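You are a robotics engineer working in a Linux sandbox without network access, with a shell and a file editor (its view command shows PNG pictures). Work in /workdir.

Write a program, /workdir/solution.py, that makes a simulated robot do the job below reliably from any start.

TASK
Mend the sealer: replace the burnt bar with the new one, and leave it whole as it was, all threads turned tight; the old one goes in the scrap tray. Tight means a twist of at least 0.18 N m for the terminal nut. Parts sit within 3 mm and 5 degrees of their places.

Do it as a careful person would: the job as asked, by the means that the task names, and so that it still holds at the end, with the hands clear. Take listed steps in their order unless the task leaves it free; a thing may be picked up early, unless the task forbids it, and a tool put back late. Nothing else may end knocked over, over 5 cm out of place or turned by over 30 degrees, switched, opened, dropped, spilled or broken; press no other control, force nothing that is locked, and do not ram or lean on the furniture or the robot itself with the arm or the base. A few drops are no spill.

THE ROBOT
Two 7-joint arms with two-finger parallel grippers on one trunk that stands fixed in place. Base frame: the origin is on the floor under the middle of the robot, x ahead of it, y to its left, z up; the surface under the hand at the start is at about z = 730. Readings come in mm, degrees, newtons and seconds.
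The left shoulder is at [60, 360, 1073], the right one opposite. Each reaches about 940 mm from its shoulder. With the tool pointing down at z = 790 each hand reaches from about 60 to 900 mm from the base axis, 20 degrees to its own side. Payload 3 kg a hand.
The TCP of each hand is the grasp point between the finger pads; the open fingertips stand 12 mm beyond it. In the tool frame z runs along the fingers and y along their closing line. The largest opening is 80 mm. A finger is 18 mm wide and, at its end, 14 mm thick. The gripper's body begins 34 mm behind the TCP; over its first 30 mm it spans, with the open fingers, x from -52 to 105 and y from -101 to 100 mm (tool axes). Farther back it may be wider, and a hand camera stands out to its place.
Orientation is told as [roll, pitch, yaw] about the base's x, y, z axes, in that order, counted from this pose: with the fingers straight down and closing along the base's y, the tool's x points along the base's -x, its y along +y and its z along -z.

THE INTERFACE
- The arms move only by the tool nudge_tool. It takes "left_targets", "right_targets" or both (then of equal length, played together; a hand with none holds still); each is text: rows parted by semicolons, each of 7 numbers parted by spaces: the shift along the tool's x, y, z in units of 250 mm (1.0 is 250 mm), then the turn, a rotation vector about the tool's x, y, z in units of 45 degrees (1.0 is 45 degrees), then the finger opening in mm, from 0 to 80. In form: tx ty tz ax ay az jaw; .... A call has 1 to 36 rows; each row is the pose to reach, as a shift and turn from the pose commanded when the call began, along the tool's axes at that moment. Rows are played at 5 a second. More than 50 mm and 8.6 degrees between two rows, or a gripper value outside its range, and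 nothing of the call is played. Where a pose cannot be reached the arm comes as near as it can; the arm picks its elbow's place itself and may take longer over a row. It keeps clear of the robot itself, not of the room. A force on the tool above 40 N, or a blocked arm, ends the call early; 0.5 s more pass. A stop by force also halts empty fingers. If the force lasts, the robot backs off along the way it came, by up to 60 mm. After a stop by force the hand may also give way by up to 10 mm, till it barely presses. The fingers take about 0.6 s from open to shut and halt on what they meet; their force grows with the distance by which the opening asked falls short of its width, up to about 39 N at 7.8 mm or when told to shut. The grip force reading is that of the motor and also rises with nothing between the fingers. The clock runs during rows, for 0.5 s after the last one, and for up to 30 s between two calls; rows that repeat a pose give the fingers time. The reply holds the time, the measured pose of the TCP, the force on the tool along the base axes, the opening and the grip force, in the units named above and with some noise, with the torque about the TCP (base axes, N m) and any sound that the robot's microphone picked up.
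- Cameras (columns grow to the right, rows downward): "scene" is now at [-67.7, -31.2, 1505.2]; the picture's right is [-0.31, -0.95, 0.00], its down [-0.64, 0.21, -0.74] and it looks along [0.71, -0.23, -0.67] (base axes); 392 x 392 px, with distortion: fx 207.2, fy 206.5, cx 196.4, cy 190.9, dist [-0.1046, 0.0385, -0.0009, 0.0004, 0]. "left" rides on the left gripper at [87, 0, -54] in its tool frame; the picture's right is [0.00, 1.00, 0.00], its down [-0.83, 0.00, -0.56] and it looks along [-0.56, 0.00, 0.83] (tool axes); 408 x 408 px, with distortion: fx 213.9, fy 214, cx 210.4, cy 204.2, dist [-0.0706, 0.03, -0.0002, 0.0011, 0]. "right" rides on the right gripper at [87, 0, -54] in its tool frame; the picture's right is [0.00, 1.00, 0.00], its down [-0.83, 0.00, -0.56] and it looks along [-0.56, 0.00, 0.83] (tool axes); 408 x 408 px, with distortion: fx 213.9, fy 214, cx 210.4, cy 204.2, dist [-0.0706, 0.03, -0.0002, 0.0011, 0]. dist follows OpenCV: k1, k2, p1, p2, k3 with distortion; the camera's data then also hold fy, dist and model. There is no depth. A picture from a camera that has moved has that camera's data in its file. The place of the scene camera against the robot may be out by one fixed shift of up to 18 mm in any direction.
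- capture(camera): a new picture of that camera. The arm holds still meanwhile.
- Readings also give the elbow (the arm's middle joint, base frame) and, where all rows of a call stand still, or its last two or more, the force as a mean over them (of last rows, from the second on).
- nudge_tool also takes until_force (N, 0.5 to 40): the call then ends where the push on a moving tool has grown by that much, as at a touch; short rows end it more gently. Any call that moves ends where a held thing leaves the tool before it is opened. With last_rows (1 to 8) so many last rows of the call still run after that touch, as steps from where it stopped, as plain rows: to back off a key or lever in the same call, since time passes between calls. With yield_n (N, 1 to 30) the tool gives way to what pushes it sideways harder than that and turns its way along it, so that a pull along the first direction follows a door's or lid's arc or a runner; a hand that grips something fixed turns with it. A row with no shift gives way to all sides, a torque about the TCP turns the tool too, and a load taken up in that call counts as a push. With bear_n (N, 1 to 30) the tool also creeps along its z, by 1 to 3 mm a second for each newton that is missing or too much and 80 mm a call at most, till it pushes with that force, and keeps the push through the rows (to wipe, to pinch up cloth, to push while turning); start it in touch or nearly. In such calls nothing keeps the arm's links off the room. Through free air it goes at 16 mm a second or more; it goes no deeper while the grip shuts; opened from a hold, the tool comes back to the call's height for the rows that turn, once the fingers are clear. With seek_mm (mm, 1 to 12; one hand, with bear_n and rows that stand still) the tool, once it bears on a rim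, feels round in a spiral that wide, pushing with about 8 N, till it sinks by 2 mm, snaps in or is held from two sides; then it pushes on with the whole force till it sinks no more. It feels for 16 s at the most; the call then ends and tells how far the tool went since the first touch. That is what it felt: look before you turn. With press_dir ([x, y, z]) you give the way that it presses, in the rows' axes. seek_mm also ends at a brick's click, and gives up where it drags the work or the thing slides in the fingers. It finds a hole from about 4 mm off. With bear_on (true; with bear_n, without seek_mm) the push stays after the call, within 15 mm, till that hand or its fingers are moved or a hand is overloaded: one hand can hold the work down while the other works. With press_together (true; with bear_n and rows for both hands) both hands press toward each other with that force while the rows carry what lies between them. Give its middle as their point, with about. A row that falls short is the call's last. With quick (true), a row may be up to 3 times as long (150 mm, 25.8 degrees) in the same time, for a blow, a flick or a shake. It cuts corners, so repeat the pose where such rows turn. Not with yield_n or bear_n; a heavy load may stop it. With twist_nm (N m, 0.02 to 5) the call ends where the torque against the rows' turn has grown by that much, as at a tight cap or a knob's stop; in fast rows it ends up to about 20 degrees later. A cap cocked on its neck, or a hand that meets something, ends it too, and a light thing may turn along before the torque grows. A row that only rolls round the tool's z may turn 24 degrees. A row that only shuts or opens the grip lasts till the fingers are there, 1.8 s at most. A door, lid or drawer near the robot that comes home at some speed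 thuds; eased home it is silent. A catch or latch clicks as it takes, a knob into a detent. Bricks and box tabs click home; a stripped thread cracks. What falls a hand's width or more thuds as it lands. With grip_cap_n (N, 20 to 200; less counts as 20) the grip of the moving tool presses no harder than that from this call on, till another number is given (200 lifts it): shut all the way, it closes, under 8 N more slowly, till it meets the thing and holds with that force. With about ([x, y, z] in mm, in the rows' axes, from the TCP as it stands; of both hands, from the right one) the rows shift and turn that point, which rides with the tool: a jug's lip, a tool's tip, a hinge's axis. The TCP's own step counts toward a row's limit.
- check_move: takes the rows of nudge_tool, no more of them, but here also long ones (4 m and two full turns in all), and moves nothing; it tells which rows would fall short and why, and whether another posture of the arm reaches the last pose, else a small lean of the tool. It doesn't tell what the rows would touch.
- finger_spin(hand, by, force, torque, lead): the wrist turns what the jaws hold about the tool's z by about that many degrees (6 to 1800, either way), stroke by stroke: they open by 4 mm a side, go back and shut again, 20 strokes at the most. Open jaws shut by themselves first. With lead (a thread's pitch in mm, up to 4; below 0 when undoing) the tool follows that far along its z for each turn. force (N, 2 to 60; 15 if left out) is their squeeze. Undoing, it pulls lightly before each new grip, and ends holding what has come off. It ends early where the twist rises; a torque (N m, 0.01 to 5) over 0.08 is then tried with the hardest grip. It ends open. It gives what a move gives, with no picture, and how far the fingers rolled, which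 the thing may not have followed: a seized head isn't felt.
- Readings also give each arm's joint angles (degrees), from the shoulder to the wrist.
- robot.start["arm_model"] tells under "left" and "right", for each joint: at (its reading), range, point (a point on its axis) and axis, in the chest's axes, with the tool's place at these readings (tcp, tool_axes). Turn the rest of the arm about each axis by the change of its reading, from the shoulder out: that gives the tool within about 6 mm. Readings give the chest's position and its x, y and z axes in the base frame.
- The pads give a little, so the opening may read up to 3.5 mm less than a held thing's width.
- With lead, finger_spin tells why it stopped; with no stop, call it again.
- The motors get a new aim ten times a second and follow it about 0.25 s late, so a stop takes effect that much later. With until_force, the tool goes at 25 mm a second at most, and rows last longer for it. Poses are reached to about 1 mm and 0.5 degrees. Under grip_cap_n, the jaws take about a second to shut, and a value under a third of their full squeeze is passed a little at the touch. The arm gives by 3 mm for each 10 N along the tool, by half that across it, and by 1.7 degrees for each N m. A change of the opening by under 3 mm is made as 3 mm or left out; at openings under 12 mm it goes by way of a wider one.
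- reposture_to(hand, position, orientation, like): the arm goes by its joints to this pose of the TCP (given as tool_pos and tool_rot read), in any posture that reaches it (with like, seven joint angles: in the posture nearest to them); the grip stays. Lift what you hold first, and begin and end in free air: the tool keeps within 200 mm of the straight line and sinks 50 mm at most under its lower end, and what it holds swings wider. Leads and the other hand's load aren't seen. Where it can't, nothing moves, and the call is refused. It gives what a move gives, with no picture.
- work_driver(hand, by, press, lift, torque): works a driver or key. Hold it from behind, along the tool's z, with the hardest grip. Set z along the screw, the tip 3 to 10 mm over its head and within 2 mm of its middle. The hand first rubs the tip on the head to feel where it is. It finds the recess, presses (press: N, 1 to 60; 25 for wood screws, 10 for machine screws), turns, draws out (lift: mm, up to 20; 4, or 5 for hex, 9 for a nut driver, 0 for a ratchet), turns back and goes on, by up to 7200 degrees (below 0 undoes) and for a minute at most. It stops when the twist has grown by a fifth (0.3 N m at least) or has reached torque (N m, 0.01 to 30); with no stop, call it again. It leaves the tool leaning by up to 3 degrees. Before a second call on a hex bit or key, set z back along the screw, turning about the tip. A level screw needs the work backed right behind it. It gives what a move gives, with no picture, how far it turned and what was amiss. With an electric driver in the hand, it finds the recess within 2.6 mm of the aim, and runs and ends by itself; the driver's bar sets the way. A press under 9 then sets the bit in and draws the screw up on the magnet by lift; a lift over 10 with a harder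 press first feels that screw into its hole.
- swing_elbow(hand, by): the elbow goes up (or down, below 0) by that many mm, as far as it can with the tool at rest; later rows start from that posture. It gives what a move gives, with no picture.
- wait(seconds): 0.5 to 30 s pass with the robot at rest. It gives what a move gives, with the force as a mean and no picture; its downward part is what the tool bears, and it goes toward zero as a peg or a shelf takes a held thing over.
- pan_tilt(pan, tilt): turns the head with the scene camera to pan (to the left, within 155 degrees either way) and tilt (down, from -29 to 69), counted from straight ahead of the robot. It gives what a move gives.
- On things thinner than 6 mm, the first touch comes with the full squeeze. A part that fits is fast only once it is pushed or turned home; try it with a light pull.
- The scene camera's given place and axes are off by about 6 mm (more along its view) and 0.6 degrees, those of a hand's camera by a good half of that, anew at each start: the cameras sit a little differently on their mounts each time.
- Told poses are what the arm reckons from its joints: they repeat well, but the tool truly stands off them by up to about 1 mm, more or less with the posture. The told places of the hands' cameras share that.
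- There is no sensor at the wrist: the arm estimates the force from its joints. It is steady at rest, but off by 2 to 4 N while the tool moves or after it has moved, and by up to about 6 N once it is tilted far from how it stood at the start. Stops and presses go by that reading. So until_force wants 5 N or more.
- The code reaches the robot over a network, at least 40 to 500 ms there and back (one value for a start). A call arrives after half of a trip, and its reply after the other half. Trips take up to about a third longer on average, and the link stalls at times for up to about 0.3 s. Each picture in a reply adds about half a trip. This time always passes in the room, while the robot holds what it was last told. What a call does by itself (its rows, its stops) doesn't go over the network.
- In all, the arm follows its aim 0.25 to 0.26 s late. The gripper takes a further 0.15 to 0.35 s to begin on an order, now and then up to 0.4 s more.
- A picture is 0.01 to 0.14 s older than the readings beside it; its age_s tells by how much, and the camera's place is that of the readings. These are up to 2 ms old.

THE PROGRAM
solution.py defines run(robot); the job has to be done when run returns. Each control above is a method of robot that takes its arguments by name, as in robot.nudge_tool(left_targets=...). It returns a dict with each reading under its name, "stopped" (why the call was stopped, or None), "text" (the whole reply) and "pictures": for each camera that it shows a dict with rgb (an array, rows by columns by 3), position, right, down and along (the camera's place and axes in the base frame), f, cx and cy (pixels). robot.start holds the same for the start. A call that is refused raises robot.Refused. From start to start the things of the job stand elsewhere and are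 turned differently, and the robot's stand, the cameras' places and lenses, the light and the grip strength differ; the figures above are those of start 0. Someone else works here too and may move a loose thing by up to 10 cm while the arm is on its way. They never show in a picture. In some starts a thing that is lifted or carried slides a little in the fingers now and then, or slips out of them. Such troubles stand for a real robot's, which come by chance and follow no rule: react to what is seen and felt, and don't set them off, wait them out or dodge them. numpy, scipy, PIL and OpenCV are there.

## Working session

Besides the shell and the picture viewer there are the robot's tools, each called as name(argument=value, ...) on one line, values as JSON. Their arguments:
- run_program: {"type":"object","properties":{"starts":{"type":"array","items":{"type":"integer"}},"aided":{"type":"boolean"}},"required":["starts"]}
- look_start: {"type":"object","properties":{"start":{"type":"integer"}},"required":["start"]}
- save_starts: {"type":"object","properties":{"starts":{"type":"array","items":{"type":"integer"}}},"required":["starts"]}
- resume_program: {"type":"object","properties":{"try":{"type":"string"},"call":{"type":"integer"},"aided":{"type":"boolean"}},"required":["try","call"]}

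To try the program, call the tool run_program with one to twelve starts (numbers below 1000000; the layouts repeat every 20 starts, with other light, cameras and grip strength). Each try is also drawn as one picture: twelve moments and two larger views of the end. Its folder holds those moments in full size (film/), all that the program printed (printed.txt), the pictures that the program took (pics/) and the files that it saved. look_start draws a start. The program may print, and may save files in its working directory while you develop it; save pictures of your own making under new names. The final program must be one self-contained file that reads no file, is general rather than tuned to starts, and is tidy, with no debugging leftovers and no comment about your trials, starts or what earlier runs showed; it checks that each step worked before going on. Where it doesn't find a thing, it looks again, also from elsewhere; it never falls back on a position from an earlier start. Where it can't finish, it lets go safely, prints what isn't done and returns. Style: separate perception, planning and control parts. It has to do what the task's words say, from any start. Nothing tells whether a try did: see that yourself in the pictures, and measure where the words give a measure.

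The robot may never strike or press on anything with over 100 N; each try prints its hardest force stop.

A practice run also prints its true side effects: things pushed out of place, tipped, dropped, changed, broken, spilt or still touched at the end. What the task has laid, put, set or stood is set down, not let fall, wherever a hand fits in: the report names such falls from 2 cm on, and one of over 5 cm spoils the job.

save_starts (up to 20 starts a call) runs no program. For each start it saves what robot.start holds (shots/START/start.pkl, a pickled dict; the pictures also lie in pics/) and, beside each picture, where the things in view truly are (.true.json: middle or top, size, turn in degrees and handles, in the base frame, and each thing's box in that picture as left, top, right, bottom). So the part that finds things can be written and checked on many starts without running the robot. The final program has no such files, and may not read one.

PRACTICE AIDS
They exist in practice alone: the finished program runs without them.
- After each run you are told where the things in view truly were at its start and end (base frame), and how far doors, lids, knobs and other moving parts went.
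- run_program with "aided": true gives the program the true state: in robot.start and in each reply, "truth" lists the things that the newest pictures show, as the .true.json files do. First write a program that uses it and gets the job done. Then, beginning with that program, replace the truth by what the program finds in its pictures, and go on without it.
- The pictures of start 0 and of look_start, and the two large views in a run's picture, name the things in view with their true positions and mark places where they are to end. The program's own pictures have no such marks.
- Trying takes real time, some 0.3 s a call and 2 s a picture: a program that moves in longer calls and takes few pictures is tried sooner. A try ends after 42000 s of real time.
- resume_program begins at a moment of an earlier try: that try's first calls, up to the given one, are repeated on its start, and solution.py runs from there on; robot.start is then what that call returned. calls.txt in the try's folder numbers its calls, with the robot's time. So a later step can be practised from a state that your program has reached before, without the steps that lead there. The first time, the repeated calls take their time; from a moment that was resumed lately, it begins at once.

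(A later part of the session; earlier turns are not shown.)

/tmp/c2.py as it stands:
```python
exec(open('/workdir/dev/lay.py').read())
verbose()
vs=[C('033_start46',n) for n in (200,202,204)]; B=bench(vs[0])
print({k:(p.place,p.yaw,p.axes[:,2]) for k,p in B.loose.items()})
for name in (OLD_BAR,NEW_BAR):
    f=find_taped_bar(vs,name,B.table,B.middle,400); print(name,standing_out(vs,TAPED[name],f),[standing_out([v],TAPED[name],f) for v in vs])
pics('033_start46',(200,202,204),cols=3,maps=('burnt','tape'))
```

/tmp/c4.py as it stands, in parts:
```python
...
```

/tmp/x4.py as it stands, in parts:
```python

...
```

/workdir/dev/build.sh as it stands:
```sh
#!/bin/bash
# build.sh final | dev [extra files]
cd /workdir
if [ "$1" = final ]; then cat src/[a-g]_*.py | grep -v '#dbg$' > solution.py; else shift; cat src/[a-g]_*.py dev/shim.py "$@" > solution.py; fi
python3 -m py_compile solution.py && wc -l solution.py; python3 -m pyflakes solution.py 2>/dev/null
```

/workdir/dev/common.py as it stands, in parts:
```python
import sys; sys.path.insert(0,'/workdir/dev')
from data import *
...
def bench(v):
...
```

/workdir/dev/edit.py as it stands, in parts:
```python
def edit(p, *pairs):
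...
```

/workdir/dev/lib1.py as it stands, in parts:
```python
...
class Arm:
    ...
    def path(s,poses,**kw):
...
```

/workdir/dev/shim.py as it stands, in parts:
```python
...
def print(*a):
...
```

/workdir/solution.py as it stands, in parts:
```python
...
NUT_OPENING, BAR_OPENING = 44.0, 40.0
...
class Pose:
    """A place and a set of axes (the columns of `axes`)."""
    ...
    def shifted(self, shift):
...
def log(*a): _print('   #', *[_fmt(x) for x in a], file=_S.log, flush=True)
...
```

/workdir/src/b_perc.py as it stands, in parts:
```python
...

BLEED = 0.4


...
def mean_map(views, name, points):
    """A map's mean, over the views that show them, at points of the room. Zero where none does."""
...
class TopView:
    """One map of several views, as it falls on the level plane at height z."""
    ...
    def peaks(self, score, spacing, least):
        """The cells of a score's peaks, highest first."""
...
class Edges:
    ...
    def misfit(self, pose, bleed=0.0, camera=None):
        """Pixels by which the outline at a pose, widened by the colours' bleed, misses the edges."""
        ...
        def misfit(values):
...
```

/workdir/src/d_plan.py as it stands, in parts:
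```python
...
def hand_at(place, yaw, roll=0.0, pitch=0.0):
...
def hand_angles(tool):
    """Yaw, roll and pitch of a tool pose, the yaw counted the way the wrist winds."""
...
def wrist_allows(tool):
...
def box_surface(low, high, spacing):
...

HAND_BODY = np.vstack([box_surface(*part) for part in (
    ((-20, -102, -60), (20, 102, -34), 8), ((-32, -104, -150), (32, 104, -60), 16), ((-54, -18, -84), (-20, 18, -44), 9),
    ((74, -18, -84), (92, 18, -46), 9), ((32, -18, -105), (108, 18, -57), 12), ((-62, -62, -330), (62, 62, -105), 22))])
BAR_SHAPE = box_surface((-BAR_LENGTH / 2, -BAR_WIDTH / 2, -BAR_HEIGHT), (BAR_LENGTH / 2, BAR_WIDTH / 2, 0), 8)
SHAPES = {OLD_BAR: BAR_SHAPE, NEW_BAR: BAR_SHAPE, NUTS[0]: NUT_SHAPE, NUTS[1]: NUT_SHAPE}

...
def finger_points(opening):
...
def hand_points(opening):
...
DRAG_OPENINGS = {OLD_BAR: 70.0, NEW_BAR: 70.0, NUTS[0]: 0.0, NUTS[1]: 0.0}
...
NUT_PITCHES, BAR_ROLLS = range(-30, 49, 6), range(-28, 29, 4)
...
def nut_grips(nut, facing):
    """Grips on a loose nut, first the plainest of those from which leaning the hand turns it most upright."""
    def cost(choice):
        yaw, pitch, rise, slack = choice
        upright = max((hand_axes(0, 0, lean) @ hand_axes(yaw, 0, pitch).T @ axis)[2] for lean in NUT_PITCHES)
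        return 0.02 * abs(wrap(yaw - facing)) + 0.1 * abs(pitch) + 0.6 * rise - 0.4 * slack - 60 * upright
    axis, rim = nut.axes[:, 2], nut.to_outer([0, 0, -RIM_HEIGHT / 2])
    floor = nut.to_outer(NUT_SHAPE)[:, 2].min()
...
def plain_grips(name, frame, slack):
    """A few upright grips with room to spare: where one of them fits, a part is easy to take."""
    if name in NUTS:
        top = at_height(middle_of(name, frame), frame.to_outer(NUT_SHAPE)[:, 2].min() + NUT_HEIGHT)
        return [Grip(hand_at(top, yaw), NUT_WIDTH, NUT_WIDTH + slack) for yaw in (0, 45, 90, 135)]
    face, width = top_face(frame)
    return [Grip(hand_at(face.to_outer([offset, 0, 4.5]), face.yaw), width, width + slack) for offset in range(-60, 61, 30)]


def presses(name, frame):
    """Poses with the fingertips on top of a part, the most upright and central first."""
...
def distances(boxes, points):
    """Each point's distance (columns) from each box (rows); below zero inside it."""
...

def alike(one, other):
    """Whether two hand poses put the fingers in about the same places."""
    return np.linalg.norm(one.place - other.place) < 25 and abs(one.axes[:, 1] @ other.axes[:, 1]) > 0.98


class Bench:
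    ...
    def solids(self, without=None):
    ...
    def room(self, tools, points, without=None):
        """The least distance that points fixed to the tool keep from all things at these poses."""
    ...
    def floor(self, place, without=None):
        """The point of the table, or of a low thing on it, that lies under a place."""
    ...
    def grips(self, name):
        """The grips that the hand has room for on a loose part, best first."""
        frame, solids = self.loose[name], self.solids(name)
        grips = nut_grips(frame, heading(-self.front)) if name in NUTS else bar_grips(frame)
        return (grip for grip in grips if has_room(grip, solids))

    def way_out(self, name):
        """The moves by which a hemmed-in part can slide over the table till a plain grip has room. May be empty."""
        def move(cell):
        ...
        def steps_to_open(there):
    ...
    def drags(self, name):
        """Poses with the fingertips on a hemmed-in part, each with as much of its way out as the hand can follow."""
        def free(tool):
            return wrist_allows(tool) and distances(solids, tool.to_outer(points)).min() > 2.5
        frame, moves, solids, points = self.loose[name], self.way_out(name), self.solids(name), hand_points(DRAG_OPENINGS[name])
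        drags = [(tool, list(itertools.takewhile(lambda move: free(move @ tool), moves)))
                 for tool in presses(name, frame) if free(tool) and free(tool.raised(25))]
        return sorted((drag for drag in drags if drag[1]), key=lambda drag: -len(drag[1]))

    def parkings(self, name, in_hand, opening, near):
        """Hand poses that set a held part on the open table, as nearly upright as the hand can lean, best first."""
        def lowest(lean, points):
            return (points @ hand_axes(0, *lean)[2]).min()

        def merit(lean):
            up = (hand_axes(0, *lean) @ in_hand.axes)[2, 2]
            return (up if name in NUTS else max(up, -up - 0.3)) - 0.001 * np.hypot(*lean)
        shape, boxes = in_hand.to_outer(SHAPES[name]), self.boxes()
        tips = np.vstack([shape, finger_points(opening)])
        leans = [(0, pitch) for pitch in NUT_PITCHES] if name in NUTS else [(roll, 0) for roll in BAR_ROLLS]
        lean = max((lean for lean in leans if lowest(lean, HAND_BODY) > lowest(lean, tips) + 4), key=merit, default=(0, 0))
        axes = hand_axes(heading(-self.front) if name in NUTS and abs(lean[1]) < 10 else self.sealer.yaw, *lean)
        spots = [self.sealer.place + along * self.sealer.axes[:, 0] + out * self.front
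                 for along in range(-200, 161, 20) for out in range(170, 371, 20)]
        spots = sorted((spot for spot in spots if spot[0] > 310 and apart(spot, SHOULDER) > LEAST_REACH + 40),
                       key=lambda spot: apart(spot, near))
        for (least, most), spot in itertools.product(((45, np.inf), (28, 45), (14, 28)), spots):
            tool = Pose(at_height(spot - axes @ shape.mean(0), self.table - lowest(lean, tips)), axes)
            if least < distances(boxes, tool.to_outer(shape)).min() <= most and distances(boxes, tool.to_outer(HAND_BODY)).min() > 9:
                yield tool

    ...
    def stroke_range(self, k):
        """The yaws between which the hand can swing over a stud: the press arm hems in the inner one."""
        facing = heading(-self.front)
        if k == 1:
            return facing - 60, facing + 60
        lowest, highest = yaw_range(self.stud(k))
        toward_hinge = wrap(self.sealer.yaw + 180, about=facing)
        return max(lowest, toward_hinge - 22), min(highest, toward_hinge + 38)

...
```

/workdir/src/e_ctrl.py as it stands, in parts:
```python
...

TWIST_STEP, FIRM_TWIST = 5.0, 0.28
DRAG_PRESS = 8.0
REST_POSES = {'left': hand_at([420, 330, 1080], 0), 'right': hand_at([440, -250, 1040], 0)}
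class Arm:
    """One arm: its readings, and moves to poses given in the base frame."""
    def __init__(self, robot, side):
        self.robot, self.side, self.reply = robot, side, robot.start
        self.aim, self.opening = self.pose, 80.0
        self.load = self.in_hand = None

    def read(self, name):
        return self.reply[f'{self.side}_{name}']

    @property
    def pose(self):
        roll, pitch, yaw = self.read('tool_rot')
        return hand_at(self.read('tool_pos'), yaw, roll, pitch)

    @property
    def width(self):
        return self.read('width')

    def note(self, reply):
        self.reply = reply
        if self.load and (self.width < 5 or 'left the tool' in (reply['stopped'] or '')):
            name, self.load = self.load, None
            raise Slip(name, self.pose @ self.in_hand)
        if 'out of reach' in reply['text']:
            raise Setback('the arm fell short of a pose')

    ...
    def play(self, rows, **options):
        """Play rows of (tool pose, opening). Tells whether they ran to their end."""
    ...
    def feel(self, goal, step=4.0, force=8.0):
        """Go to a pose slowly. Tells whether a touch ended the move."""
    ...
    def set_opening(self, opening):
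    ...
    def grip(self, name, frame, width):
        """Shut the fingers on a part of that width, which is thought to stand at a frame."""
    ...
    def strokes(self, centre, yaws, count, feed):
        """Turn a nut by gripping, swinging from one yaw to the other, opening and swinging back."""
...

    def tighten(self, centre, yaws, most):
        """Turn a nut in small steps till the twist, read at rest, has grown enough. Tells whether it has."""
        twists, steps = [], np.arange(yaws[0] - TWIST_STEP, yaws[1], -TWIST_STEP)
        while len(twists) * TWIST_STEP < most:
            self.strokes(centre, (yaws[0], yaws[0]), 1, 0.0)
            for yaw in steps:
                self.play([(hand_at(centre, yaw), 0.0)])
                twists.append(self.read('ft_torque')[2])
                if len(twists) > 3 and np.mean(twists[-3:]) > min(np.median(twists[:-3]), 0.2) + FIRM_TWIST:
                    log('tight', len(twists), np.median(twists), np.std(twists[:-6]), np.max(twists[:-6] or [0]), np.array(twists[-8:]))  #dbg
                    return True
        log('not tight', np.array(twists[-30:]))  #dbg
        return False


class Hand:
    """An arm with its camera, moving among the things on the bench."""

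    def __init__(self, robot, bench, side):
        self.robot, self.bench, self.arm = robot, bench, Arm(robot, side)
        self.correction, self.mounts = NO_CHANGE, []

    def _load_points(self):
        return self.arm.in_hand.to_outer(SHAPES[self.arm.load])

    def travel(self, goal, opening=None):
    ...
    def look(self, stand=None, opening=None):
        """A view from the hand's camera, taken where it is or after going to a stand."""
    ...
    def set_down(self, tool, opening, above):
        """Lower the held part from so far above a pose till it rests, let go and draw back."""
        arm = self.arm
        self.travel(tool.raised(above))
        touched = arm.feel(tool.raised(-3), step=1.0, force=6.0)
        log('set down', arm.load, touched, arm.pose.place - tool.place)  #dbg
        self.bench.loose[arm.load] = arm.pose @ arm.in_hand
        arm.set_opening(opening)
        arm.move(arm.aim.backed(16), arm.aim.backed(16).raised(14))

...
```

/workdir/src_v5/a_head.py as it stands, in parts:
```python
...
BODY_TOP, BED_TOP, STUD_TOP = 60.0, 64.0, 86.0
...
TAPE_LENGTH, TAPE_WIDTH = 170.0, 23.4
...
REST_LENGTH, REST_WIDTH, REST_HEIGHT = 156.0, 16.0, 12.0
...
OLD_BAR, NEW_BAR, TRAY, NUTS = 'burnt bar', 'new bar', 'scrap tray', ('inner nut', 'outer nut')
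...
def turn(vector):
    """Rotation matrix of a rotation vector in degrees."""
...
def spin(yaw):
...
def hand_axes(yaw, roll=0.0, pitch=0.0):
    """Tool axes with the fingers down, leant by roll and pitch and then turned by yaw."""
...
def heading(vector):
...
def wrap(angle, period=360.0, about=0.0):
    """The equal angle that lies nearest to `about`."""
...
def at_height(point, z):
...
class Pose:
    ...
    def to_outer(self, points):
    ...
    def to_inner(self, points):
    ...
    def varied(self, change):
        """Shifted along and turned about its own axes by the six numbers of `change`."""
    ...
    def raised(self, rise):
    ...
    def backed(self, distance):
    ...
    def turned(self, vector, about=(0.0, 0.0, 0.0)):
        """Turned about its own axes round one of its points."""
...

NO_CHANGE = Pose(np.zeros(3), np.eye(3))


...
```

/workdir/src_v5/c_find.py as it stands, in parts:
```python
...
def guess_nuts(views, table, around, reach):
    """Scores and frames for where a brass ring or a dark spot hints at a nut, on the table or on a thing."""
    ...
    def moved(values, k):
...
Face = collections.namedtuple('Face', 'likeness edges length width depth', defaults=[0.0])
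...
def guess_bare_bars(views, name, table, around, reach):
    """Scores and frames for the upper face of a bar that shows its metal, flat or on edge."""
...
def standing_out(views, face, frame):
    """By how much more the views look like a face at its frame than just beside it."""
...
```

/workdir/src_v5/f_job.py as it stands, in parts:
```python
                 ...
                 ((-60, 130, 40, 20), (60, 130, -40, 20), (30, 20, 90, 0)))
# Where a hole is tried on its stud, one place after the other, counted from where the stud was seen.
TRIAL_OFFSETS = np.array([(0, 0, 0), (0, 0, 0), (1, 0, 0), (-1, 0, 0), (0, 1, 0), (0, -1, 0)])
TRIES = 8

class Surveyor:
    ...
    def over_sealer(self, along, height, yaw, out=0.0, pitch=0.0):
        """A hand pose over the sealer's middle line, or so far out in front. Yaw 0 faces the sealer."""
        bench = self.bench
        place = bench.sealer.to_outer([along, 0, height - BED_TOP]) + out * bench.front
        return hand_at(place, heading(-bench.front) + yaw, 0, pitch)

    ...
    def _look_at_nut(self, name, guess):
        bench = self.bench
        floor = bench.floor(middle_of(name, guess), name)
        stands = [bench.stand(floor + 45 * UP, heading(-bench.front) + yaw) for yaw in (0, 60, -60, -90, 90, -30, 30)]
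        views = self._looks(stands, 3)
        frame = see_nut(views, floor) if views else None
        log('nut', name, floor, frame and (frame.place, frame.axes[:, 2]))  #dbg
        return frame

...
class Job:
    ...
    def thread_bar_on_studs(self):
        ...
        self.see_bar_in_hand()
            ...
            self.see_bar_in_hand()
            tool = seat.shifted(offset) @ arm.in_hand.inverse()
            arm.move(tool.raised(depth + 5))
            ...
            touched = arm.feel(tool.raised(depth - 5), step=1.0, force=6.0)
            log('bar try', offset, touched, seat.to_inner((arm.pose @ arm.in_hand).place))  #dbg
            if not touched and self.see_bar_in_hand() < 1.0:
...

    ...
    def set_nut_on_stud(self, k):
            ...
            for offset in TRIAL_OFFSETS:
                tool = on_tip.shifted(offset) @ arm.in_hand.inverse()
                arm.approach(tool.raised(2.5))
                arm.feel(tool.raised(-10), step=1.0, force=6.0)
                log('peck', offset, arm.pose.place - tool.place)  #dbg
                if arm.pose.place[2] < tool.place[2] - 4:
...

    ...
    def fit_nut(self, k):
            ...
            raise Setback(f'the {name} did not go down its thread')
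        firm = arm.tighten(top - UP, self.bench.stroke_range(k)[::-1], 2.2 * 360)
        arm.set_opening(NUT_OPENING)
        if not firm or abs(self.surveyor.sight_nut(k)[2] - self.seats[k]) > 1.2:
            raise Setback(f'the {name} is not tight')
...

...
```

```bash
cd /workdir && cat >> /tmp/c4.py <<'E'
print()
for (r,t) in S:
    m=max(np.mean(t[i-3:i])-min(np.median(t[:i-3]),.2) for i in range(4,len(t)-7))
    if m>0.195: print(r,m.round(2),t)
for n in (3,4,5,6):
    M=[max(np.mean(t[i-n:i])-min(np.median(t[:i-n]),.2) for i in range(n+1,len(t)-7)) for r,t in S]; print(n,np.sort(M)[::-1][:6],np.mean(M).round(3),np.std(M).round(3))
    M=[max(np.min(t[i-n:i])-min(np.median(t[:i-n]),.2) for i in range(n+1,len(t)-7)) for r,t in S]; print('  min',np.sort(M)[::-1][:6],np.mean(M).round(3),np.std(M).round(3))
E
python3 /tmp/c4.py | sed -n '/^$/,$p'
```

```text
028_start40 0.23 [-0.04  0.01  0.1   0.03  0.01  0.15  0.27  0.27  0.21  0.18  0.09 -0.01  0.08  0.1   0.01 -0.03  0.09  0.02  0.07  0.21  0.14  0.05  0.08  0.11  0.13  0.09  0.09  0.12  0.09  0.11  0.17  0.09  0.08
  0.08  0.13  0.22  0.1   0.13  0.19  0.13  0.08  0.09  0.12  0.07 -0.02  0.01 -0.02  0.04  0.    0.06 -0.03  0.01  0.07  0.15  0.08  0.09  0.02  0.03  0.04  0.11  0.08 -0.04  0.04  0.06 -0.1  -0.09
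 -0.08 -0.04 -0.07 -0.01  0.05  0.16  0.15  0.29  0.41  0.22  0.2   0.37  0.52]
028_start44 0.27 [-0.14 -0.3  -0.21 -0.24 -0.22 -0.23 -0.22 -0.15 -0.15 -0.15 -0.14 -0.12 -0.25 -0.26 -0.31 -0.22 -0.27 -0.28 -0.22 -0.08 -0.05 -0.11  0.04  0.08  0.02 -0.12 -0.19 -0.01  0.06  0.    0.05 -0.06  0.07
 -0.03 -0.08 -0.07 -0.11 -0.17 -0.21 -0.27 -0.24 -0.26 -0.23 -0.24 -0.15 -0.16 -0.12 -0.07 -0.12 -0.06 -0.01 -0.03  0.01 -0.12 -0.03  0.01 -0.05  0.12  0.04 -0.04 -0.2   0.01 -0.02  0.16  0.31  0.48]
033_start43 0.2 [-0.1   0.03 -0.15  0.2   0.06  0.05  0.09 -0.03  0.09  0.02 -0.02 -0.1   0.1   0.08 -0.01  0.09  0.01 -0.02 -0.15  0.06 -0.01 -0.03 -0.18 -0.1  -0.04 -0.04  0.05  0.06  0.    0.09  0.01 -0.02 -0.09
  0.03 -0.07  0.03 -0.03 -0.11  0.01  0.01 -0.1   0.13  0.08 -0.08 -0.05  0.07  0.04 -0.01 -0.01 -0.13  0.04  0.18  0.27  0.24  0.36]
034_start26 0.24 [ 0.34  0.36  0.41  0.37  0.37  0.22  0.28  0.14  0.14  0.21 -0.02 -0.09 -0.06 -0.12  0.06  0.04  0.18  0.08  0.21  0.24  0.05 -0.03  0.06  0.04  0.    0.01  0.04  0.03 -0.02 -0.17  0.11  0.06  0.06
  0.27  0.15  0.28  0.37  0.25  0.2   0.15 -0.08 -0.02  0.03  0.14  0.1   0.12  0.09  0.2   0.22  0.27 -0.01 -0.01 -0.11  0.04  0.02  0.14  0.18 -0.03  0.12  0.15  0.27  0.28  0.44  0.52]
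3 [0.27 0.24 0.23 0.2  0.18 0.17] 0.123 0.049
  min [0.24 0.19 0.19 0.16 0.15 0.15] 0.083 0.047
4 [0.23 0.22 0.21 0.2  0.16 0.15] 0.111 0.047
  min [0.18 0.16 0.16 0.15 0.13 0.12] 0.067 0.045
5 [0.22 0.21 0.2  0.17 0.15 0.15] 0.101 0.048
  min [0.14 0.13 0.12 0.11 0.11 0.11] 0.039 0.05
6 [0.21 0.19 0.19 0.18 0.16 0.15] 0.094 0.046
  min [0.13 0.11 0.11 0.09 0.09 0.08] 0.028 0.048
```

```bash
cd /workdir && cat > /tmp/c5.py <<'E'
import glob,re,numpy as np
np.set_printoptions(precision=2,suppress=True,linewidth=200)
R=[];D=[]
for f in sorted(glob.glob('/workdir/runs/0[23]*/trace.txt')):
    cur=[];wait=False;prev=None
    for l in open(f):
        m=re.search(r' T (\S+)',l)
        if ' nudge tighten<' in l: cur.append(float(m.group(1)))
        elif '# tight' in l: wait=True
        elif wait and m:
            o=float(m.group(1)); R.append((np.median(cur[:-5]),np.mean(cur[-12:-6]),cur[-1],o,cur[-1]-o)); cur=[];wait=False
R=np.array(R); print(R.T); print(R.mean(0),R.std(0)); print(np.std(R[:,3]-R[:,0]),np.std(R[:,3]-R[:,1]))
E
python3 /tmp/c5.py; grep -A22 -m1 'strokes<tighten' runs/034_start26/trace.txt | cut -c1-170 | sed -e 's/<fit_nut//'
```

```text
[[ 0.04  0.04  0.07  0.06  0.02  0.03 -0.07 -0.08  0.17  0.21 -0.05 -0.06 -0.09 -0.01  0.11  0.08  0.05  0.08  0.05  0.08 -0.13 -0.12 -0.06 -0.06  0.15  0.14 -0.04 -0.12 -0.01  0.02 -0.13 -0.09
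   0.16  0.22  0.06  0.02  0.01 -0.05 -0.07  0.09  0.02  0.17  0.1   0.08  0.08  0.05  0.03  0.1   0.08]
 [ 0.02  0.12  0.09  0.03  0.04  0.11 -0.   -0.12  0.26  0.21  0.01 -0.04 -0.07 -0.    0.2   0.07  0.02  0.04  0.09  0.11 -0.21  0.01 -0.07 -0.07  0.12  0.06  0.13 -0.19 -0.01 -0.01 -0.11 -0.12
   0.14  0.28  0.07  0.03  0.02 -0.06 -0.07  0.11 -0.01  0.13  0.04  0.2   0.02  0.1   0.08  0.11  0.19]
 [ 0.46  0.43  0.45  0.55  0.39  0.36  0.54  0.17  0.47  0.66  0.36  0.43  0.34  0.24  0.48  0.46  0.46  0.52  0.47  0.51  0.31  0.48  0.52  0.27  0.66  0.48  0.37  0.28  0.36  0.41  0.33  0.21
   0.62  0.76  0.47  0.4   0.44  0.59  0.34  0.44  0.36  0.64  0.52  0.39  0.52  0.28  0.51  0.56  0.44]
 [-0.02  0.05  0.04  0.12  0.06  0.    0.07 -0.06  0.11  0.28 -0.1   0.09 -0.08 -0.11  0.04 -0.05  0.1   0.23  0.13  0.21 -0.13 -0.13  0.   -0.11  0.15  0.01 -0.14 -0.17 -0.06  0.05 -0.14 -0.04
   0.25  0.16 -0.06 -0.07 -0.03  0.06 -0.01  0.14  0.1   0.28  0.15 -0.03  0.16  0.11 -0.07  0.03 -0.03]
 [ 0.48  0.38  0.41  0.43  0.33  0.36  0.47  0.23  0.36  0.38  0.46  0.34  0.42  0.35  0.44  0.51  0.36  0.29  0.34  0.3   0.44  0.61  0.52  0.38  0.51  0.47  0.51  0.45  0.42  0.36  0.47  0.25
   0.37  0.6   0.53  0.47  0.47  0.53  0.35  0.3   0.26  0.36  0.37  0.42  0.36  0.17  0.58  0.53  0.47]]
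[0.03 0.04 0.44 0.03 0.41] [0.09 0.11 0.12 0.12 0.1 ]
0.07926384538051667 0.11064930640669911
204 611.6 nudge strokes<tighten  [688.2, -43.7, 820.0] [-0.1, 0.0, 60.3] F [-2.4, -2.6, 1.0] T 0.36 w 27.0 j [-27.9, 49.3] e-75  
205 612.5 nudge tighten  [688.2, -43.7, 820.0] [-0.3, 0.0, 55.4] F [-4.5, -1.9, 2.3] T 0.28 w 27.0 j [-27.2, 49.0] e-72  
206 613.5 nudge tighten  [688.2, -43.7, 820.0] [-0.2, 0.0, 50.4] F [-2.9, -0.5, 2.3] T 0.28 w 27.0 j [-26.2, 48.8] e-69  
207 614.4 nudge tighten  [688.2, -43.7, 819.9] [-0.1, 0.1, 45.0] F [-4.0, -2.9, 3.3] T 0.12 w 27.0 j [-25.1, 48.7] e-67  
208 615.3 nudge tighten  [688.3, -43.8, 819.9] [-0.1, 0.1, 40.2] F [-1.1, -2.2, 1.3] T 0.32 w 27.0 j [-24.2, 48.5] e-65  
209 616.2 nudge tighten  [688.2, -43.8, 819.9] [0.0, -0.3, 35.1] F [-2.0, -3.1, 1.9] T 0.35 w 27.0 j [-23.2, 47.8] e-62  
210 617.1 nudge tighten  [688.3, -43.8, 819.9] [0.0, -0.2, 30.2] F [-1.8, -0.1, 3.5] T 0.19 w 27.0 j [-22.2, 47.8] e-60  
211 618.1 nudge tighten  [688.3, -43.8, 819.9] [0.0, -0.2, 25.2] F [-1.3, -1.1, 2.3] T 0.24 w 27.0 j [-21.3, 47.6] e-57  
212 619.0 nudge tighten  [688.3, -43.8, 819.8] [0.2, 0.1, 20.2] F [-2.8, 1.3, 2.2] T 0.21 w 27.0 j [-20.1, 47.7] e-55  
213 619.9 nudge tighten  [688.3, -43.8, 819.8] [0.3, 0.1, 15.2] F [-2.3, -1.1, 2.1] T 0.15 w 27.0 j [-19.1, 47.4] e-53  
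214 620.8 nudge tighten  [688.3, -43.8, 819.8] [0.1, 0.1, 10.2] F [-2.0, -0.9, 4.1] T 0.14 w 27.0 j [-18.2, 47.3] e-50  
215 621.7 nudge tighten  [688.3, -43.8, 819.8] [0.2, 0.0, 5.1] F [-1.5, -0.5, 3.1] T 0.13 w 27.0 j [-17.2, 47.0] e-47  
216 622.7 nudge tighten  [688.3, -43.9, 819.8] [0.1, 0.2, 0.0] F [-1.9, -2.0, 3.9] T 0.06 w 27.0 j [-16.2, 47.2] e-45  
217 623.7 nudge tighten  [688.4, -43.8, 819.7] [0.0, 0.1, -4.8] F [-0.9, -0.9, 2.7] T 0.03 w 27.0 j [-15.3, 46.9] e-41  
218 624.6 nudge tighten  [688.3, -43.8, 819.7] [0.0, 0.1, -9.9] F [-2.2, -2.0, 3.7] T 0.22 w 27.0 j [-14.3, 46.7] e-39  
219 625.5 nudge tighten  [688.3, -43.9, 819.7] [0.0, 0.1, -14.8] F [-1.4, -0.9, 1.4] T 0.15 w 27.0 j [-13.4, 46.6] e-37  
220 626.4 nudge tighten  [688.3, -43.9, 819.7] [0.0, 0.1, -19.6] F [0.0, -1.8, 1.8] T 0.21 w 27.0 j [-12.4, 46.5] e-34  
221 627.3 nudge tighten  [688.3, -43.9, 819.7] [0.1, -0.3, -25.0] F [-2.7, -0.6, 2.7] T 0.23 w 27.0 j [-11.6, 45.9] e-30  
222 628.2 nudge tighten  [688.3, -43.9, 819.7] [0.0, 0.1, -29.9] F [-3.2, -1.7, 5.2] T 0.24 w 27.0 j [-10.4, 46.2] e-28  
223 629.2 nudge tighten  [688.3, -43.9, 819.6] [0.0, 0.1, -35.0] F [-2.1, -1.4, 2.7] T 0.19 w 27.0 j [-9.4, 46.1] e-26  
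224 630.1 nudge tighten  [688.4, -44.0, 819.6] [0.0, 0.0, -39.6] F [-0.4, -1.9, 2.4] T 0.23 w 27.0 j [-8.6, 46.0] e-23  
225 631.1 nudge tighten  [688.3, -44.0, 819.6] [0.0, -0.1, -45.0] F [-1.2, -2.1, 4.0] T 0.16 w 27.0 j [-7.6, 45.9] e-20  
226 632.0 nudge tighten  [688.3, -44.0, 819.6] [0.0, 0.0, -49.9] F [-2.8, 0.4, 1.3] T 0.17 w 27.0 j [-6.6, 45.9] e-18  
```

```bash
cd /workdir && cat > /tmp/x8.py <<'E'

def _experiment(robot):
    arm = Arm(robot, 'right')
    c = arm.pose.place.copy()
    print('start', c, hand_angles(arm.pose), arm.read('finger_force'), arm.read('ft_torque')[2])
    out = []
    for _ in range(5):
        arm.play([(arm.aim, 0.0)]); out.append(arm.read('ft_torque')[2])
    print('rest', out)
    arm.strokes(c, (60, 60), 1, 0.0)
    out = []
    for y in range(55, -30, -5):
        arm.play([(hand_at(c, y), 0.0)])
        snd = [l for l in arm.reply['text'].split('\n') if 'heard' in l]
        out.append('%.2f%s' % (arm.read('ft_torque')[2], snd or ''))
    print(' '.join(out))
    arm.set_opening(44.0); out = []
    for _ in range(4):
        arm.play([(arm.aim, 44.0)]); out.append(arm.read('ft_torque')[2])
    print('open', out)
    arm.move(arm.aim.raised(30))
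E
dev/build.sh dev /tmp/x8.py; for s in 20 24 26 29; do t=$(grep -B1 -m1 '# tight' runs/034_start$s/trace.txt | head -1 | cut -d' ' -f2); echo $s $t; grep -m1 " $t" runs/034_start$s/calls.txt | cut -c1-100; done; head -5 runs/034_start20/calls.txt | cut -c1-100
```

```text
1871 solution.py
20 736.8
324 736.8 s nudge_tool
24 651.1
290 651.1 s nudge_tool
26 720.6
320 720.6 s nudge_tool
29 677.4
283 677.4 s nudge_tool
1 2.6 s nudge_tool
2 2.8 s capture
3 5.0 s nudge_tool
4 5.2 s capture
5 10.1 s nudge_tool
```

resume_program(try="034_start24", call=290, aided=true)

```text
start 24: the program ran to its end; ended at 678 s after 29 calls; force stops 0; side effects: none; picture: runs/035_start24/film.png
truly, at the start (base frame, mm): new bar middle [528.0, -97.0, 747.0], turned -89.0 degrees; terminal nut middle [688.0, -95.0, 811.0], turned -90.0 degrees; terminal nut middle [688.0, -295.0, 811.0], turned -90.0 degrees; burnt bar middle [688.0, -195.0, 799.0], turned -90.0 degrees; sealer scrap top [531.0, -404.0, 734.0], turned -73.0 degrees; filling funnel middle [708.0, 140.0, 782.0], turned -90.0 degrees; thumb nut middle [568.0, 170.0, 737.0], turned -90.0 degrees; sealer press arm middle [688.0, -398.0, 987.0], turned to 100.0 degrees (shut 0.0, open 100.0); funnel rest middle [708.0, 140.0, 745.0], turned -90.0 degrees; scrap tray middle [531.0, -404.0, 741.0], turned -73.0 degrees; bar rest middle [528.0, -97.0, 736.0], turned -89.0 degrees; bag sealer middle [685.0, -231.0, 788.0], turned -90.0 degrees; filling stand base middle [688.0, 300.0, 819.0], turned -90.0 degrees; ring arm middle [553.0, 298.0, 738.0], turned 0.0 degrees; sealer leaflet middle [902.0, -194.0, 863.0], turned -93.0 degrees
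truly, at the end (base frame, mm): new bar middle [688.0, -195.0, 799.0], turned -90.0 degrees; terminal nut middle [688.0, -95.0, 811.0], turned 4.0 degrees; terminal nut middle [459.0, -215.0, 737.0], turned 117.0 degrees; burnt bar middle [532.0, -400.0, 739.0], turned -74.0 degrees; sealer scrap top [531.0, -404.0, 734.0], turned -73.0 degrees; bag sealer middle [685.0, -231.0, 788.0], turned -90.0 degrees; bar rest middle [528.0, -97.0, 736.0], turned -89.0 degrees; sealer leaflet middle [902.0, -194.0, 863.0], turned -93.0 degrees; filling funnel middle [708.0, 140.0, 782.0], turned -90.0 degrees; funnel rest middle [708.0, 140.0, 745.0], turned -90.0 degrees; thumb nut middle [568.0, 170.0, 737.0], turned -90.0 degrees; sealer press arm middle [688.0, -398.0, 987.0], turned to 100.0 degrees (shut 0.0, open 100.0); scrap tray middle [531.0, -404.0, 741.0], turned -73.0 degrees; spacer sleeve middle [633.0, 425.0, 797.0], turned -90.0 degrees; ring arm middle [553.0, 298.0, 738.0], turned 0.0 degrees; bag spout middle [578.0, 495.0, 763.0], turned -90.0 degrees
truly, parts that move: sealer press arm turns from 0 (shut) to 100 (open) degrees: 100 at the start, 100 to 100 on the way, 100 at the end
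[0] start [686.9 -95.  818.7] [15.3  0.1  0.1] 35.0 0.44
[5] rest [0.44, 0.05, 0.29, 0.41, 0.4]
[23] 0.08 0.29 0.44 0.50 0.41 0.38 0.35 0.26 0.31 0.14 0.36 0.63 0.58 0.42 0.40 0.34 0.31
[28] open [0.15, 0.14, 0.16, 0.15]
```

resume_program(try="034_start29", call=283, aided=true)

```text
start 29: the program ran to its end; ended at 705 s after 29 calls; force stops 0; side effects: none; picture: runs/036_start29/film.png
truly, at the start (base frame, mm): new bar middle [459.0, -40.0, 747.0], turned -102.0 degrees; terminal nut middle [638.0, -45.0, 811.0], turned -90.0 degrees; terminal nut middle [638.0, -245.0, 811.0], turned -90.0 degrees; burnt bar middle [638.0, -145.0, 799.0], turned -90.0 degrees; sealer scrap top [475.0, -350.0, 734.0], turned -71.0 degrees; sealer press arm middle [638.0, -348.0, 987.0], turned to 100.0 degrees (shut 0.0, open 100.0); scrap tray middle [475.0, -350.0, 741.0], turned -71.0 degrees; bag sealer middle [635.0, -181.0, 788.0], turned -90.0 degrees; bar rest middle [459.0, -40.0, 736.0], turned -102.0 degrees; thumb nut middle [518.0, 220.0, 737.0], turned -90.0 degrees; filling funnel middle [658.0, 190.0, 782.0], turned -90.0 degrees
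truly, at the end (base frame, mm): new bar middle [637.0, -145.0, 799.0], turned -90.0 degrees; terminal nut middle [636.0, -45.0, 811.0], turned -7.0 degrees; terminal nut middle [368.0, -165.0, 737.0], turned 84.0 degrees; burnt bar middle [476.0, -348.0, 739.0], turned -72.0 degrees; sealer scrap top [475.0, -350.0, 734.0], turned -71.0 degrees; bag sealer middle [633.0, -181.0, 788.0], turned -90.0 degrees; sealer leaflet middle [825.0, -136.0, 863.0], turned -82.0 degrees; bar rest middle [459.0, -40.0, 736.0], turned -102.0 degrees; filling funnel middle [658.0, 190.0, 782.0], turned -90.0 degrees; funnel rest middle [658.0, 190.0, 745.0], turned -90.0 degrees; thumb nut middle [518.0, 220.0, 737.0], turned -90.0 degrees; sealer press arm middle [637.0, -348.0, 987.0], turned to 100.0 degrees (shut 0.0, open 100.0); ring arm middle [503.0, 347.0, 738.0], turned 0.0 degrees; spacer sleeve middle [583.0, 475.0, 797.0], turned -90.0 degrees; scrap tray middle [475.0, -350.0, 741.0], turned -71.0 degrees; bag spout middle [528.0, 545.0, 763.0], turned -90.0 degrees
truly, parts that move: sealer press arm turns from 0 (shut) to 100 (open) degrees: 100 at the start, 100 to 100 on the way, 100 at the end
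[0] start [636.1 -45.  819.3] [25.   0.   0.1] 30.0 0.28
[5] rest [-0.03, -0.1, 0.3, 0.3, -0.1]
[23] 0.04 0.08 0.18 0.45 0.57 0.61 0.48 0.44 0.49 0.34 0.25 0.25 0.42 0.55 0.43 0.32 0.16
[28] open [0.04, 0.05, 0.05, 0.03]
```

```bash
cd /workdir && cat > /tmp/e1.py <<'E'
import sys; sys.path.insert(0,'/workdir/dev')
from edit import edit
edit('e_ctrl.py',
 ("TWIST_STEP, FIRM_TWIST = 5.0, 0.28\n", "TWIST_STEP = 5.0\n# In N m: the rise of the twist that ends the turning, and the least by which it must fall on letting go.\nFIRM_TWIST, PROVEN_TWIST = 0.32, 0.24\n"),
 ("""    def note(self, reply):""", """    @property
    def twist(self):
        return self.read('ft_torque')[2]

    def note(self, reply):"""),
 (("    def tighten(self", "\n\nclass Hand"), '''    def tighten(self, centre, yaws, most):
        """Turn a nut in small steps till the twist, read at rest, is firm, and let go. Tells whether it got so."""
        twists = []
        while len(twists) * TWIST_STEP < most:
            self.strokes(centre, (yaws[0], yaws[0]), 1, 0.0)
            for yaw in np.arange(yaws[0] - TWIST_STEP, yaws[1], -TWIST_STEP):
                self.play([(hand_at(centre, yaw), 0.0)])
                twists.append(self.twist)
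                if len(twists) > 3 and np.mean(twists[-3:]) > min(np.median(twists[:-3]), 0.2) + FIRM_TWIST:
                    self.set_opening(NUT_OPENING)
                    log('tight', len(twists), np.median(twists), np.std(twists[:-6]), np.array(twists[-8:]), self.twist, self.read('finger_force'))  #dbg
                    if np.mean(twists[-2:]) - self.twist > PROVEN_TWIST:
                        return True
                    break
        log('not tight', np.array(twists[-30:]))  #dbg
        self.set_opening(NUT_OPENING)
        return False
'''),
 ("""        touched = arm.feel(tool.raised(-3), step=1.0, force=6.0)
        log('set down', arm.load, touched, arm.pose.place - tool.place)  #dbg
""", """        arm.feel(tool.raised(-5), step=1.0, force=6.0)
        log('set down', arm.load, arm.reply['stopped'] is not None, arm.pose.place - tool.place)  #dbg
"""))
edit('f_job.py',
 ("""# Where a hole is tried on its stud, one place after the other, counted from where the stud was seen.
TRIAL_OFFSETS = np.array([(0, 0, 0), (0, 0, 0), (1, 0, 0), (-1, 0, 0), (0, 1, 0), (0, -1, 0)])
""", """# Where a hole is tried on its stud, one place after the other: along the camera's view, and across it.
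TRIAL_OFFSETS = [Pose([*offset, 0], np.eye(3)) for offset in
                 ((0, 0), (0, 0), (1, 0), (-1, 0), (0, 1), (0, -1), (2, 0), (-2, 0))]
"""),
 ("tool = seat.shifted(offset) @ arm", "tool = seat @ offset @ arm"),
 ("tool = on_tip.shifted(offset) @ arm", "tool = on_tip @ offset @ arm"),
 ("log('bar try', offset,", "log('bar try', offset.place,"), ("log('peck', offset,", "log('peck', offset.place,"),
 ("2.2 * 360)\n        arm.set_opening(NUT_OPENING)\n", "2.2 * 360)\n"))
E
python3 /tmp/e1.py && dev/build.sh final && awk 'length>120' solution.py | wc -l && python3 - <<'E'
import re,collections
s=open('/workdir/solution.py').read()
c=collections.Counter(re.findall(r'[A-Za-z_][A-Za-z_0-9]*',s))
for n in set(re.findall(r'def (\w+)',s))|set(re.findall(r'\b[A-Z][A-Z_]+\b',s)):
    if c[n]<2: print('unused',n)
E
cat src/[a-g]_*.py | grep -v '#dbg$' | awk 'length>120 {print length": "$0}'
```

```text
1779 solution.py
121:         return [(score[cell], Pose(self.points[cell], spin(yaws[which[cell]]))) for cell in self.peaks(score, 50, least)]
124:     tops = [[TopView([view], name, floor[2] + 10, floor, reach + 27, 0.75) for name in ('dark', 'brass')] for view in views]
121:         return np.concatenate([edges.misfit(Pose(moved(values, k), np.eye(3)), values[6], edges.view.told.varied(values))
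121: TAPED = {OLD_BAR: Face('burnt', 'sooty', TAPE_LENGTH, TAPE_WIDTH), NEW_BAR: Face('tape', 'tan', TAPE_LENGTH, TAPE_WIDTH)}
128:         return np.mean(mean_map(facing, face.likeness, frame.to_outer([(x, y, 0) for x in range(-80, 81, 8) for y in offsets])))
129:         if shares[1] > 0.5 and shares[0] > 0.3 and standing_out(views, bare, frame) > 0.2 and frame.place[2] > table + depth - 5:
121:     ((-20, -102, -60), (20, 102, -34), 8), ((-32, -104, -150), (32, 104, -60), 16), ((-54, -18, -84), (-20, 18, -44), 9),
124:     return [Grip(hand_at(face.to_outer([offset, 0, 4.5]), face.yaw), width, width + slack) for offset in range(-60, 61, 30)]
133:     coming = [(grip.tool.backed(distance), points, margin) for points, margin in ((finger_points(grip.opening), 1.2), (HAND_BODY, 4))
126:                for tool, points, margin in coming + [(grip.tool, finger_points(grip.width), 1.2)]) and wrist_allows(grip.tool)
123:         leaflet = Pose(at_height(frame.place - 50 * self.front, self.table), spin(heading(-self.front)) @ turn([0, 36, 0]))
126:         return abs(self.sealer.to_inner(place)[0]) < 275 and (place - self.sealer.place) @ self.front > -70 and place[0] > 280
134:                 ways += [[first, *middle, last, goal] for middle in (turn_early, turn_late, turn_early + [late], [early] + turn_late)]
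122:                     heapq.heappush(queue, (total + 2.5 * (name not in NUTS) * steps_to_open(there), total, path + [cell]))
128:         frame, moves, solids, points = self.loose[name], self.way_out(name), self.solids(name), hand_points(DRAG_OPENINGS[name])
123:         lean = max((lean for lean in leans if lowest(lean, HAND_BODY) > lowest(lean, tips) + 4), key=merit, default=(0, 0))
133:             if least < distances(boxes, tool.to_outer(shape)).min() <= most and distances(boxes, tool.to_outer(HAND_BODY)).min() > 9:
121:         rise = next((rise for rise in range(12, 90, 4) if bench.room([start.raised(rise)], self._load_points()) > 4), 12)
123:         views = [self.hand.look(self.over_sealer(along, BED_TOP + 62, yaw), 60.0) for along, yaw in ((25, -85), (-25, 90))]
127:             bench.rest = Pose(at_height(bench.loose[NEW_BAR].place, bench.table + REST_HEIGHT), spin(bench.loose[NEW_BAR].yaw))
124:         """Look closely at the likeliest places not yet tried for a part that is hard to see. Tells whether it is at one."""
133:         guesses = guess_nuts(views, bench.table, near, 300) if name in NUTS else guess_bare_bars(views, name, bench.table, near, 300)
122:         """Get a part squarely into the hand, unless it is on its studs. One that lies badly is first laid down better."""
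126:         """Do a step with a part and tell whether it worked. After a setback, look for the part again and go on from there."""
```

```bash
cd /workdir && cat > /tmp/e1.py <<'E'
import sys; sys.path.insert(0,'/workdir/dev')
from edit import edit
edit('b_perc.py',
 ("""        return [(score[cell], Pose(self.points[cell], spin(yaws[which[cell]]))) for cell in self.peaks(score, 50, least)]
""", """        return [(score[cell], Pose(self.points[cell], spin(yaws[which[cell]])))
                for cell in self.peaks(score, 50, least)]
"""),
 ("BLEED = 0.4\n", "# Pixels by which a colour may spread over its edge.\nBLEED = 0.4\n"))
edit('c_find.py',
 ("""    tops = [[TopView([view], name, floor[2] + 10, floor, reach + 27, 0.75) for name in ('dark', 'brass')] for view in views]
""", """    tops = [[TopView([view], name, floor[2] + 10, floor, reach + 27, 0.75) for name in ('dark', 'brass')]
            for view in views]
"""),
 ("""        return np.concatenate([edges.misfit(Pose(moved(values, k), np.eye(3)), values[6], edges.view.told.varied(values))
                               for k, edges in sightings])
""", """        return np.concatenate([edges.misfit(upright(moved(values, k)), values[6], edges.view.told.varied(values))
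                               for k, edges in sightings])
"""),
 ("""TAPED = {OLD_BAR: Face('burnt', 'sooty', TAPE_LENGTH, TAPE_WIDTH), NEW_BAR""", """TAPED = {OLD_BAR: Face('burnt', 'sooty', TAPE_LENGTH, TAPE_WIDTH),
         NEW_BAR"""),
 ("""        return np.mean(mean_map(facing, face.likeness, frame.to_outer([(x, y, 0) for x in range(-80, 81, 8) for y in offsets])))
""", """        points = frame.to_outer([(x, y, 0) for x in range(-80, 81, 8) for y in offsets])
        return np.mean(mean_map(facing, face.likeness, points))
"""),
 ("""        if shares[1] > 0.5 and shares[0] > 0.3 and standing_out(views, bare, frame) > 0.2 and frame.place[2] > table + depth - 5:
""", """        fits = shares[1] > 0.5 and shares[0] > 0.3 and frame.place[2] > table + depth - 5
        if fits and standing_out(views, bare, frame) > 0.2:
"""))
edit('a_head.py', ("NO_CHANGE = Pose(np.zeros(3), np.eye(3))\n", '''def upright(place, yaw=0.0):
    return Pose(place, spin(yaw))


NO_CHANGE = upright(np.zeros(3))
'''))
edit('d_plan.py',
 (("HAND_BODY = np.vstack", "BAR_SHAPE ="), """HAND_BODY = np.vstack([box_surface(*part) for part in (
    ((-20, -102, -60), (20, 102, -34), 8), ((-32, -104, -150), (32, 104, -60), 16),
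    ((-54, -18, -84), (-20, 18, -44), 9), ((74, -18, -84), (92, 18, -46), 9),
    ((32, -18, -105), (108, 18, -57), 12), ((-62, -62, -330), (62, 62, -105), 22))])
"""),
 ("""width, width + slack) for offset in range(-60, 61, 30)]""", """width, width + slack)
            for offset in range(-60, 61, 30)]"""),
 (("    coming = [(grip.tool.backed", "\n\ndef alike"), """    def clear(points, margin, *backings):
        return all(distances(solids, grip.tool.backed(back).to_outer(points)).min() > margin for back in backings)
    return (clear(finger_points(grip.opening), 1.2, 0, 12, 30) and clear(HAND_BODY, 4, 0, 12, 30)
            and clear(finger_points(grip.width), 1.2, 0) and wrist_allows(grip.tool))
"""),
 ("""        leaflet = Pose(at_height(frame.place - 50 * self.front, self.table), spin(heading(-self.front)) @ turn([0, 36, 0]))
""", """        leaflet = upright(at_height(frame.place - 50 * self.front, self.table), self.facing).turned([0, 36, 0])
"""),
 ("""    @property
    def middle(self):""", """    @property
    def facing(self):
        \"\"\"The yaw of a hand that faces the sealer.\"\"\"
        return heading(-self.front)

    @property
    def middle(self):"""),
 ("""        return abs(self.sealer.to_inner(place)[0]) < 275 and (place - self.sealer.place) @ self.front > -70 and place[0] > 280
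""", """        along, out = self.sealer.to_inner(place)[0], (place - self.sealer.place) @ self.front
        return abs(along) < 275 and out > -70 and place[0] > 280
"""),
 ("""                ways += [[first, *middle, last, goal] for middle in (turn_early, turn_late, turn_early + [late], [early] + turn_late)]
""", """                ways += [[first, *middle, last, goal]
                         for middle in (turn_early, turn_late, turn_early + [late], [early] + turn_late)]
"""),
 ("""                    heapq.heappush(queue, (total + 2.5 * (name not in NUTS) * steps_to_open(there), total, path + [cell]))
""", """                    to_come = 0 if name in NUTS else 2.5 * steps_to_open(there)
                    heapq.heappush(queue, (total + to_come, total, path + [cell]))
"""),
 ("""        frame, moves, solids, points = self.loose[name], self.way_out(name), self.solids(name), hand_points(DRAG_OPENINGS[name])
""", """        moves, solids, points = self.way_out(name), self.solids(name), hand_points(DRAG_OPENINGS[name])
"""),
 ("for tool in presses(name, frame) if", "for tool in presses(name, self.loose[name]) if"),
 ("""        lean = max((lean for lean in leans if lowest(lean, HAND_BODY) > lowest(lean, tips) + 4), key=merit, default=(0, 0))
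""", """        leans = [lean for lean in leans if lowest(lean, HAND_BODY) > lowest(lean, tips) + 4]
        lean = max(leans, key=merit, default=(0, 0))
"""),
 ("""            if least < distances(boxes, tool.to_outer(shape)).min() <= most and distances(boxes, tool.to_outer(HAND_BODY)).min() > 9:
""", """            gap = distances(boxes, tool.to_outer(shape)).min()
            if least < gap <= most and distances(boxes, tool.to_outer(HAND_BODY)).min() > 9:
"""),
 ("nut_grips(frame, heading(-self.front))", "nut_grips(frame, self.facing)"),
 ("hand_axes(heading(-self.front) if name", "hand_axes(self.facing if name"),
 ("""        facing = heading(-self.front)
        if k == 1:
            return facing - 60, facing + 60
""", """        if k == 1:
            return self.facing - 60, self.facing + 60
"""),
 ("about=facing)", "about=self.facing)"),
 ("""        upright = max((hand_axes(0, 0, lean) @ hand_axes(yaw, 0, pitch).T @ axis)[2] for lean in NUT_PITCHES)
        return 0.02 * abs(wrap(yaw - facing)) + 0.1 * abs(pitch) + 0.6 * rise - 0.4 * slack - 60 * upright
""", """        righted = max((hand_axes(0, 0, lean) @ hand_axes(yaw, 0, pitch).T @ axis)[2] for lean in NUT_PITCHES)
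        return 0.02 * abs(wrap(yaw - facing)) + 0.1 * abs(pitch) + 0.6 * rise - 0.4 * slack - 60 * righted
"""))
edit('e_ctrl.py',
 ("""        rise = next((rise for rise in range(12, 90, 4) if bench.room([start.raised(rise)], self._load_points()) > 4), 12)
""", """        clear = (rise for rise in range(12, 90, 4) if bench.room([start.raised(rise)], self._load_points()) > 4)
        rise = next(clear, 12)
"""))
edit('f_job.py',
 ("""        views = [self.hand.look(self.over_sealer(along, BED_TOP + 62, yaw), 60.0) for along, yaw in ((25, -85), (-25, 90))]
""", """        views = [self.hand.look(self.over_sealer(along, BED_TOP + 62, yaw), 60.0)
                 for along, yaw in ((25, -85), (-25, 90))]
"""),
 ("""            bench.rest = Pose(at_height(bench.loose[NEW_BAR].place, bench.table + REST_HEIGHT), spin(bench.loose[NEW_BAR].yaw))
""", """            bar = bench.loose[NEW_BAR]
            bench.rest = upright(at_height(bar.place, bench.table + REST_HEIGHT), bar.yaw)
"""),
 ("Look closely at the likeliest places not yet tried for a part that is hard to see. Tells whether it is at one.", "Look closely at the likeliest untried places for a part that is hard to see. Tells whether it is found."),
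 ("""        guesses = guess_nuts(views, bench.table, near, 300) if name in NUTS else guess_bare_bars(views, name, bench.table, near, 300)
""", """        if name in NUTS:
            guesses = guess_nuts(views, bench.table, near, 300)
        else:
            guesses = guess_bare_bars(views, name, bench.table, near, 300)
"""),
 ("Get a part squarely into the hand, unless it is on its studs. One that lies badly is first laid down better.", "Get a part squarely into the hand, unless it is on its studs. One that lies badly is first relaid."),
 ("Do a step with a part and tell whether it worked. After a setback, look for the part again and go on from there.", "Do a step with a part and tell whether it worked. After a setback, look for the part again and go on."),
 ("heading(-bench.front) + yaw, 0, pitch)", "bench.facing + yaw, 0, pitch)"),
 ("heading(-bench.front) + yaw) for", "bench.facing + yaw) for"))
import re,glob
def split_args(s,i):
    d=0;parts=[];st=i
    for j in range(i,len(s)):
        c=s[j]
        if c in '([{': d+=1
        elif c in ')]}':
            if d==0: parts.append(s[st:j]); return parts,j
            d-=1
        elif c==',' and d==0: parts.append(s[st:j]); st=j+1
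for f in sorted(glob.glob('/workdir/src/[b-f]_*.py')):
    s=open(f).read()
    for m in list(re.finditer(r'\bPose\(',s))[::-1]:
        parts,j=split_args(s,m.end())
        if len(parts)!=2: continue
        a,b=parts[0],parts[1].strip()
        if b=='np.eye(3)': s=s[:m.start()]+f'upright({a})'+s[j+1:]
        elif b.startswith('spin(') and split_args(b,5)[1]==len(b)-1: s=s[:m.start()]+f'upright({a}, {b[5:-1]})'+s[j+1:]
    open(f,'w').write(s)
E
python3 /tmp/e1.py && dev/build.sh final && awk 'length>120' solution.py; grep -c upright solution.py; grep -n 'upright =' solution.py; grep -n 'Pose(' solution.py | cut -c1-150
```

```text
1806 solution.py
26
101:        return Pose(self.to_outer(other.place), self.axes @ other.axes)
104:        return Pose(-self.place @ self.axes, self.axes.T)
114:        return self @ Pose(change[:3], turn(change[3:6]))
117:        return Pose(self.place + shift, self.axes)
127:        return self @ Pose(about - turn(vector) @ about, turn(vector))
139:    return Pose(place, spin(yaw))
162:    return Pose(np.mean([pose.place for pose in poses], 0),
187:    return Pose(picture['position'], Rotation.from_matrix(axes).as_matrix())
463:        frame = Pose(floor, spin(yaw) @ turn([0, tilt, 0])).backed(-NUT_HEIGHT / 2)
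651:    return Pose(place, hand_axes(yaw, roll, pitch))
729:        yield Grip(Pose(at_height(rim, height + rise), axes), width, width + slack)
755:    lean = Pose(in_hand.place, FINGERS_DOWN @ in_hand.axes).tilt
869:        press_arm = frame @ Pose([-175, 0, 40], turn([0, -10, 0]))
938:            first, last = (Pose(at_height(end.place, low + rise), end.axes) for end in (start, goal))
942:                turn_early, turn_late = [early, Pose(early.place, goal.axes)], [Pose(late.place, start.axes), late]
968:            return Pose(middle - turned @ middle + self.sealer.axes @ (10 * cell[0], 4 * cell[1], 0), turned)
1022:            tool = Pose(at_height(spot - axes @ shape.mean(0), self.table - lowest(lean, tips)), axes)
1031:            bar = self.tray @ Pose([along, across, 0], turn([roll, 0, 0]))
1180:            rows += [(now, 35.0)] + [(pose, 35.0) for pose in line(Pose(ready.place, now.axes), ready, 1, 23)]
1687:        arm.in_hand = Pose(arm.in_hand.place, FINGERS_DOWN)
1692:            arm.in_hand = Pose(view.tool.to_inner(centre), arm.in_hand.axes)
```

```bash
cd /workdir && dev/build.sh dev /tmp/x4.py && python3 /tmp/b4.py bar 3 && python3 /tmp/c2.py | tail -3
```

```text
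1912 solution.py
```

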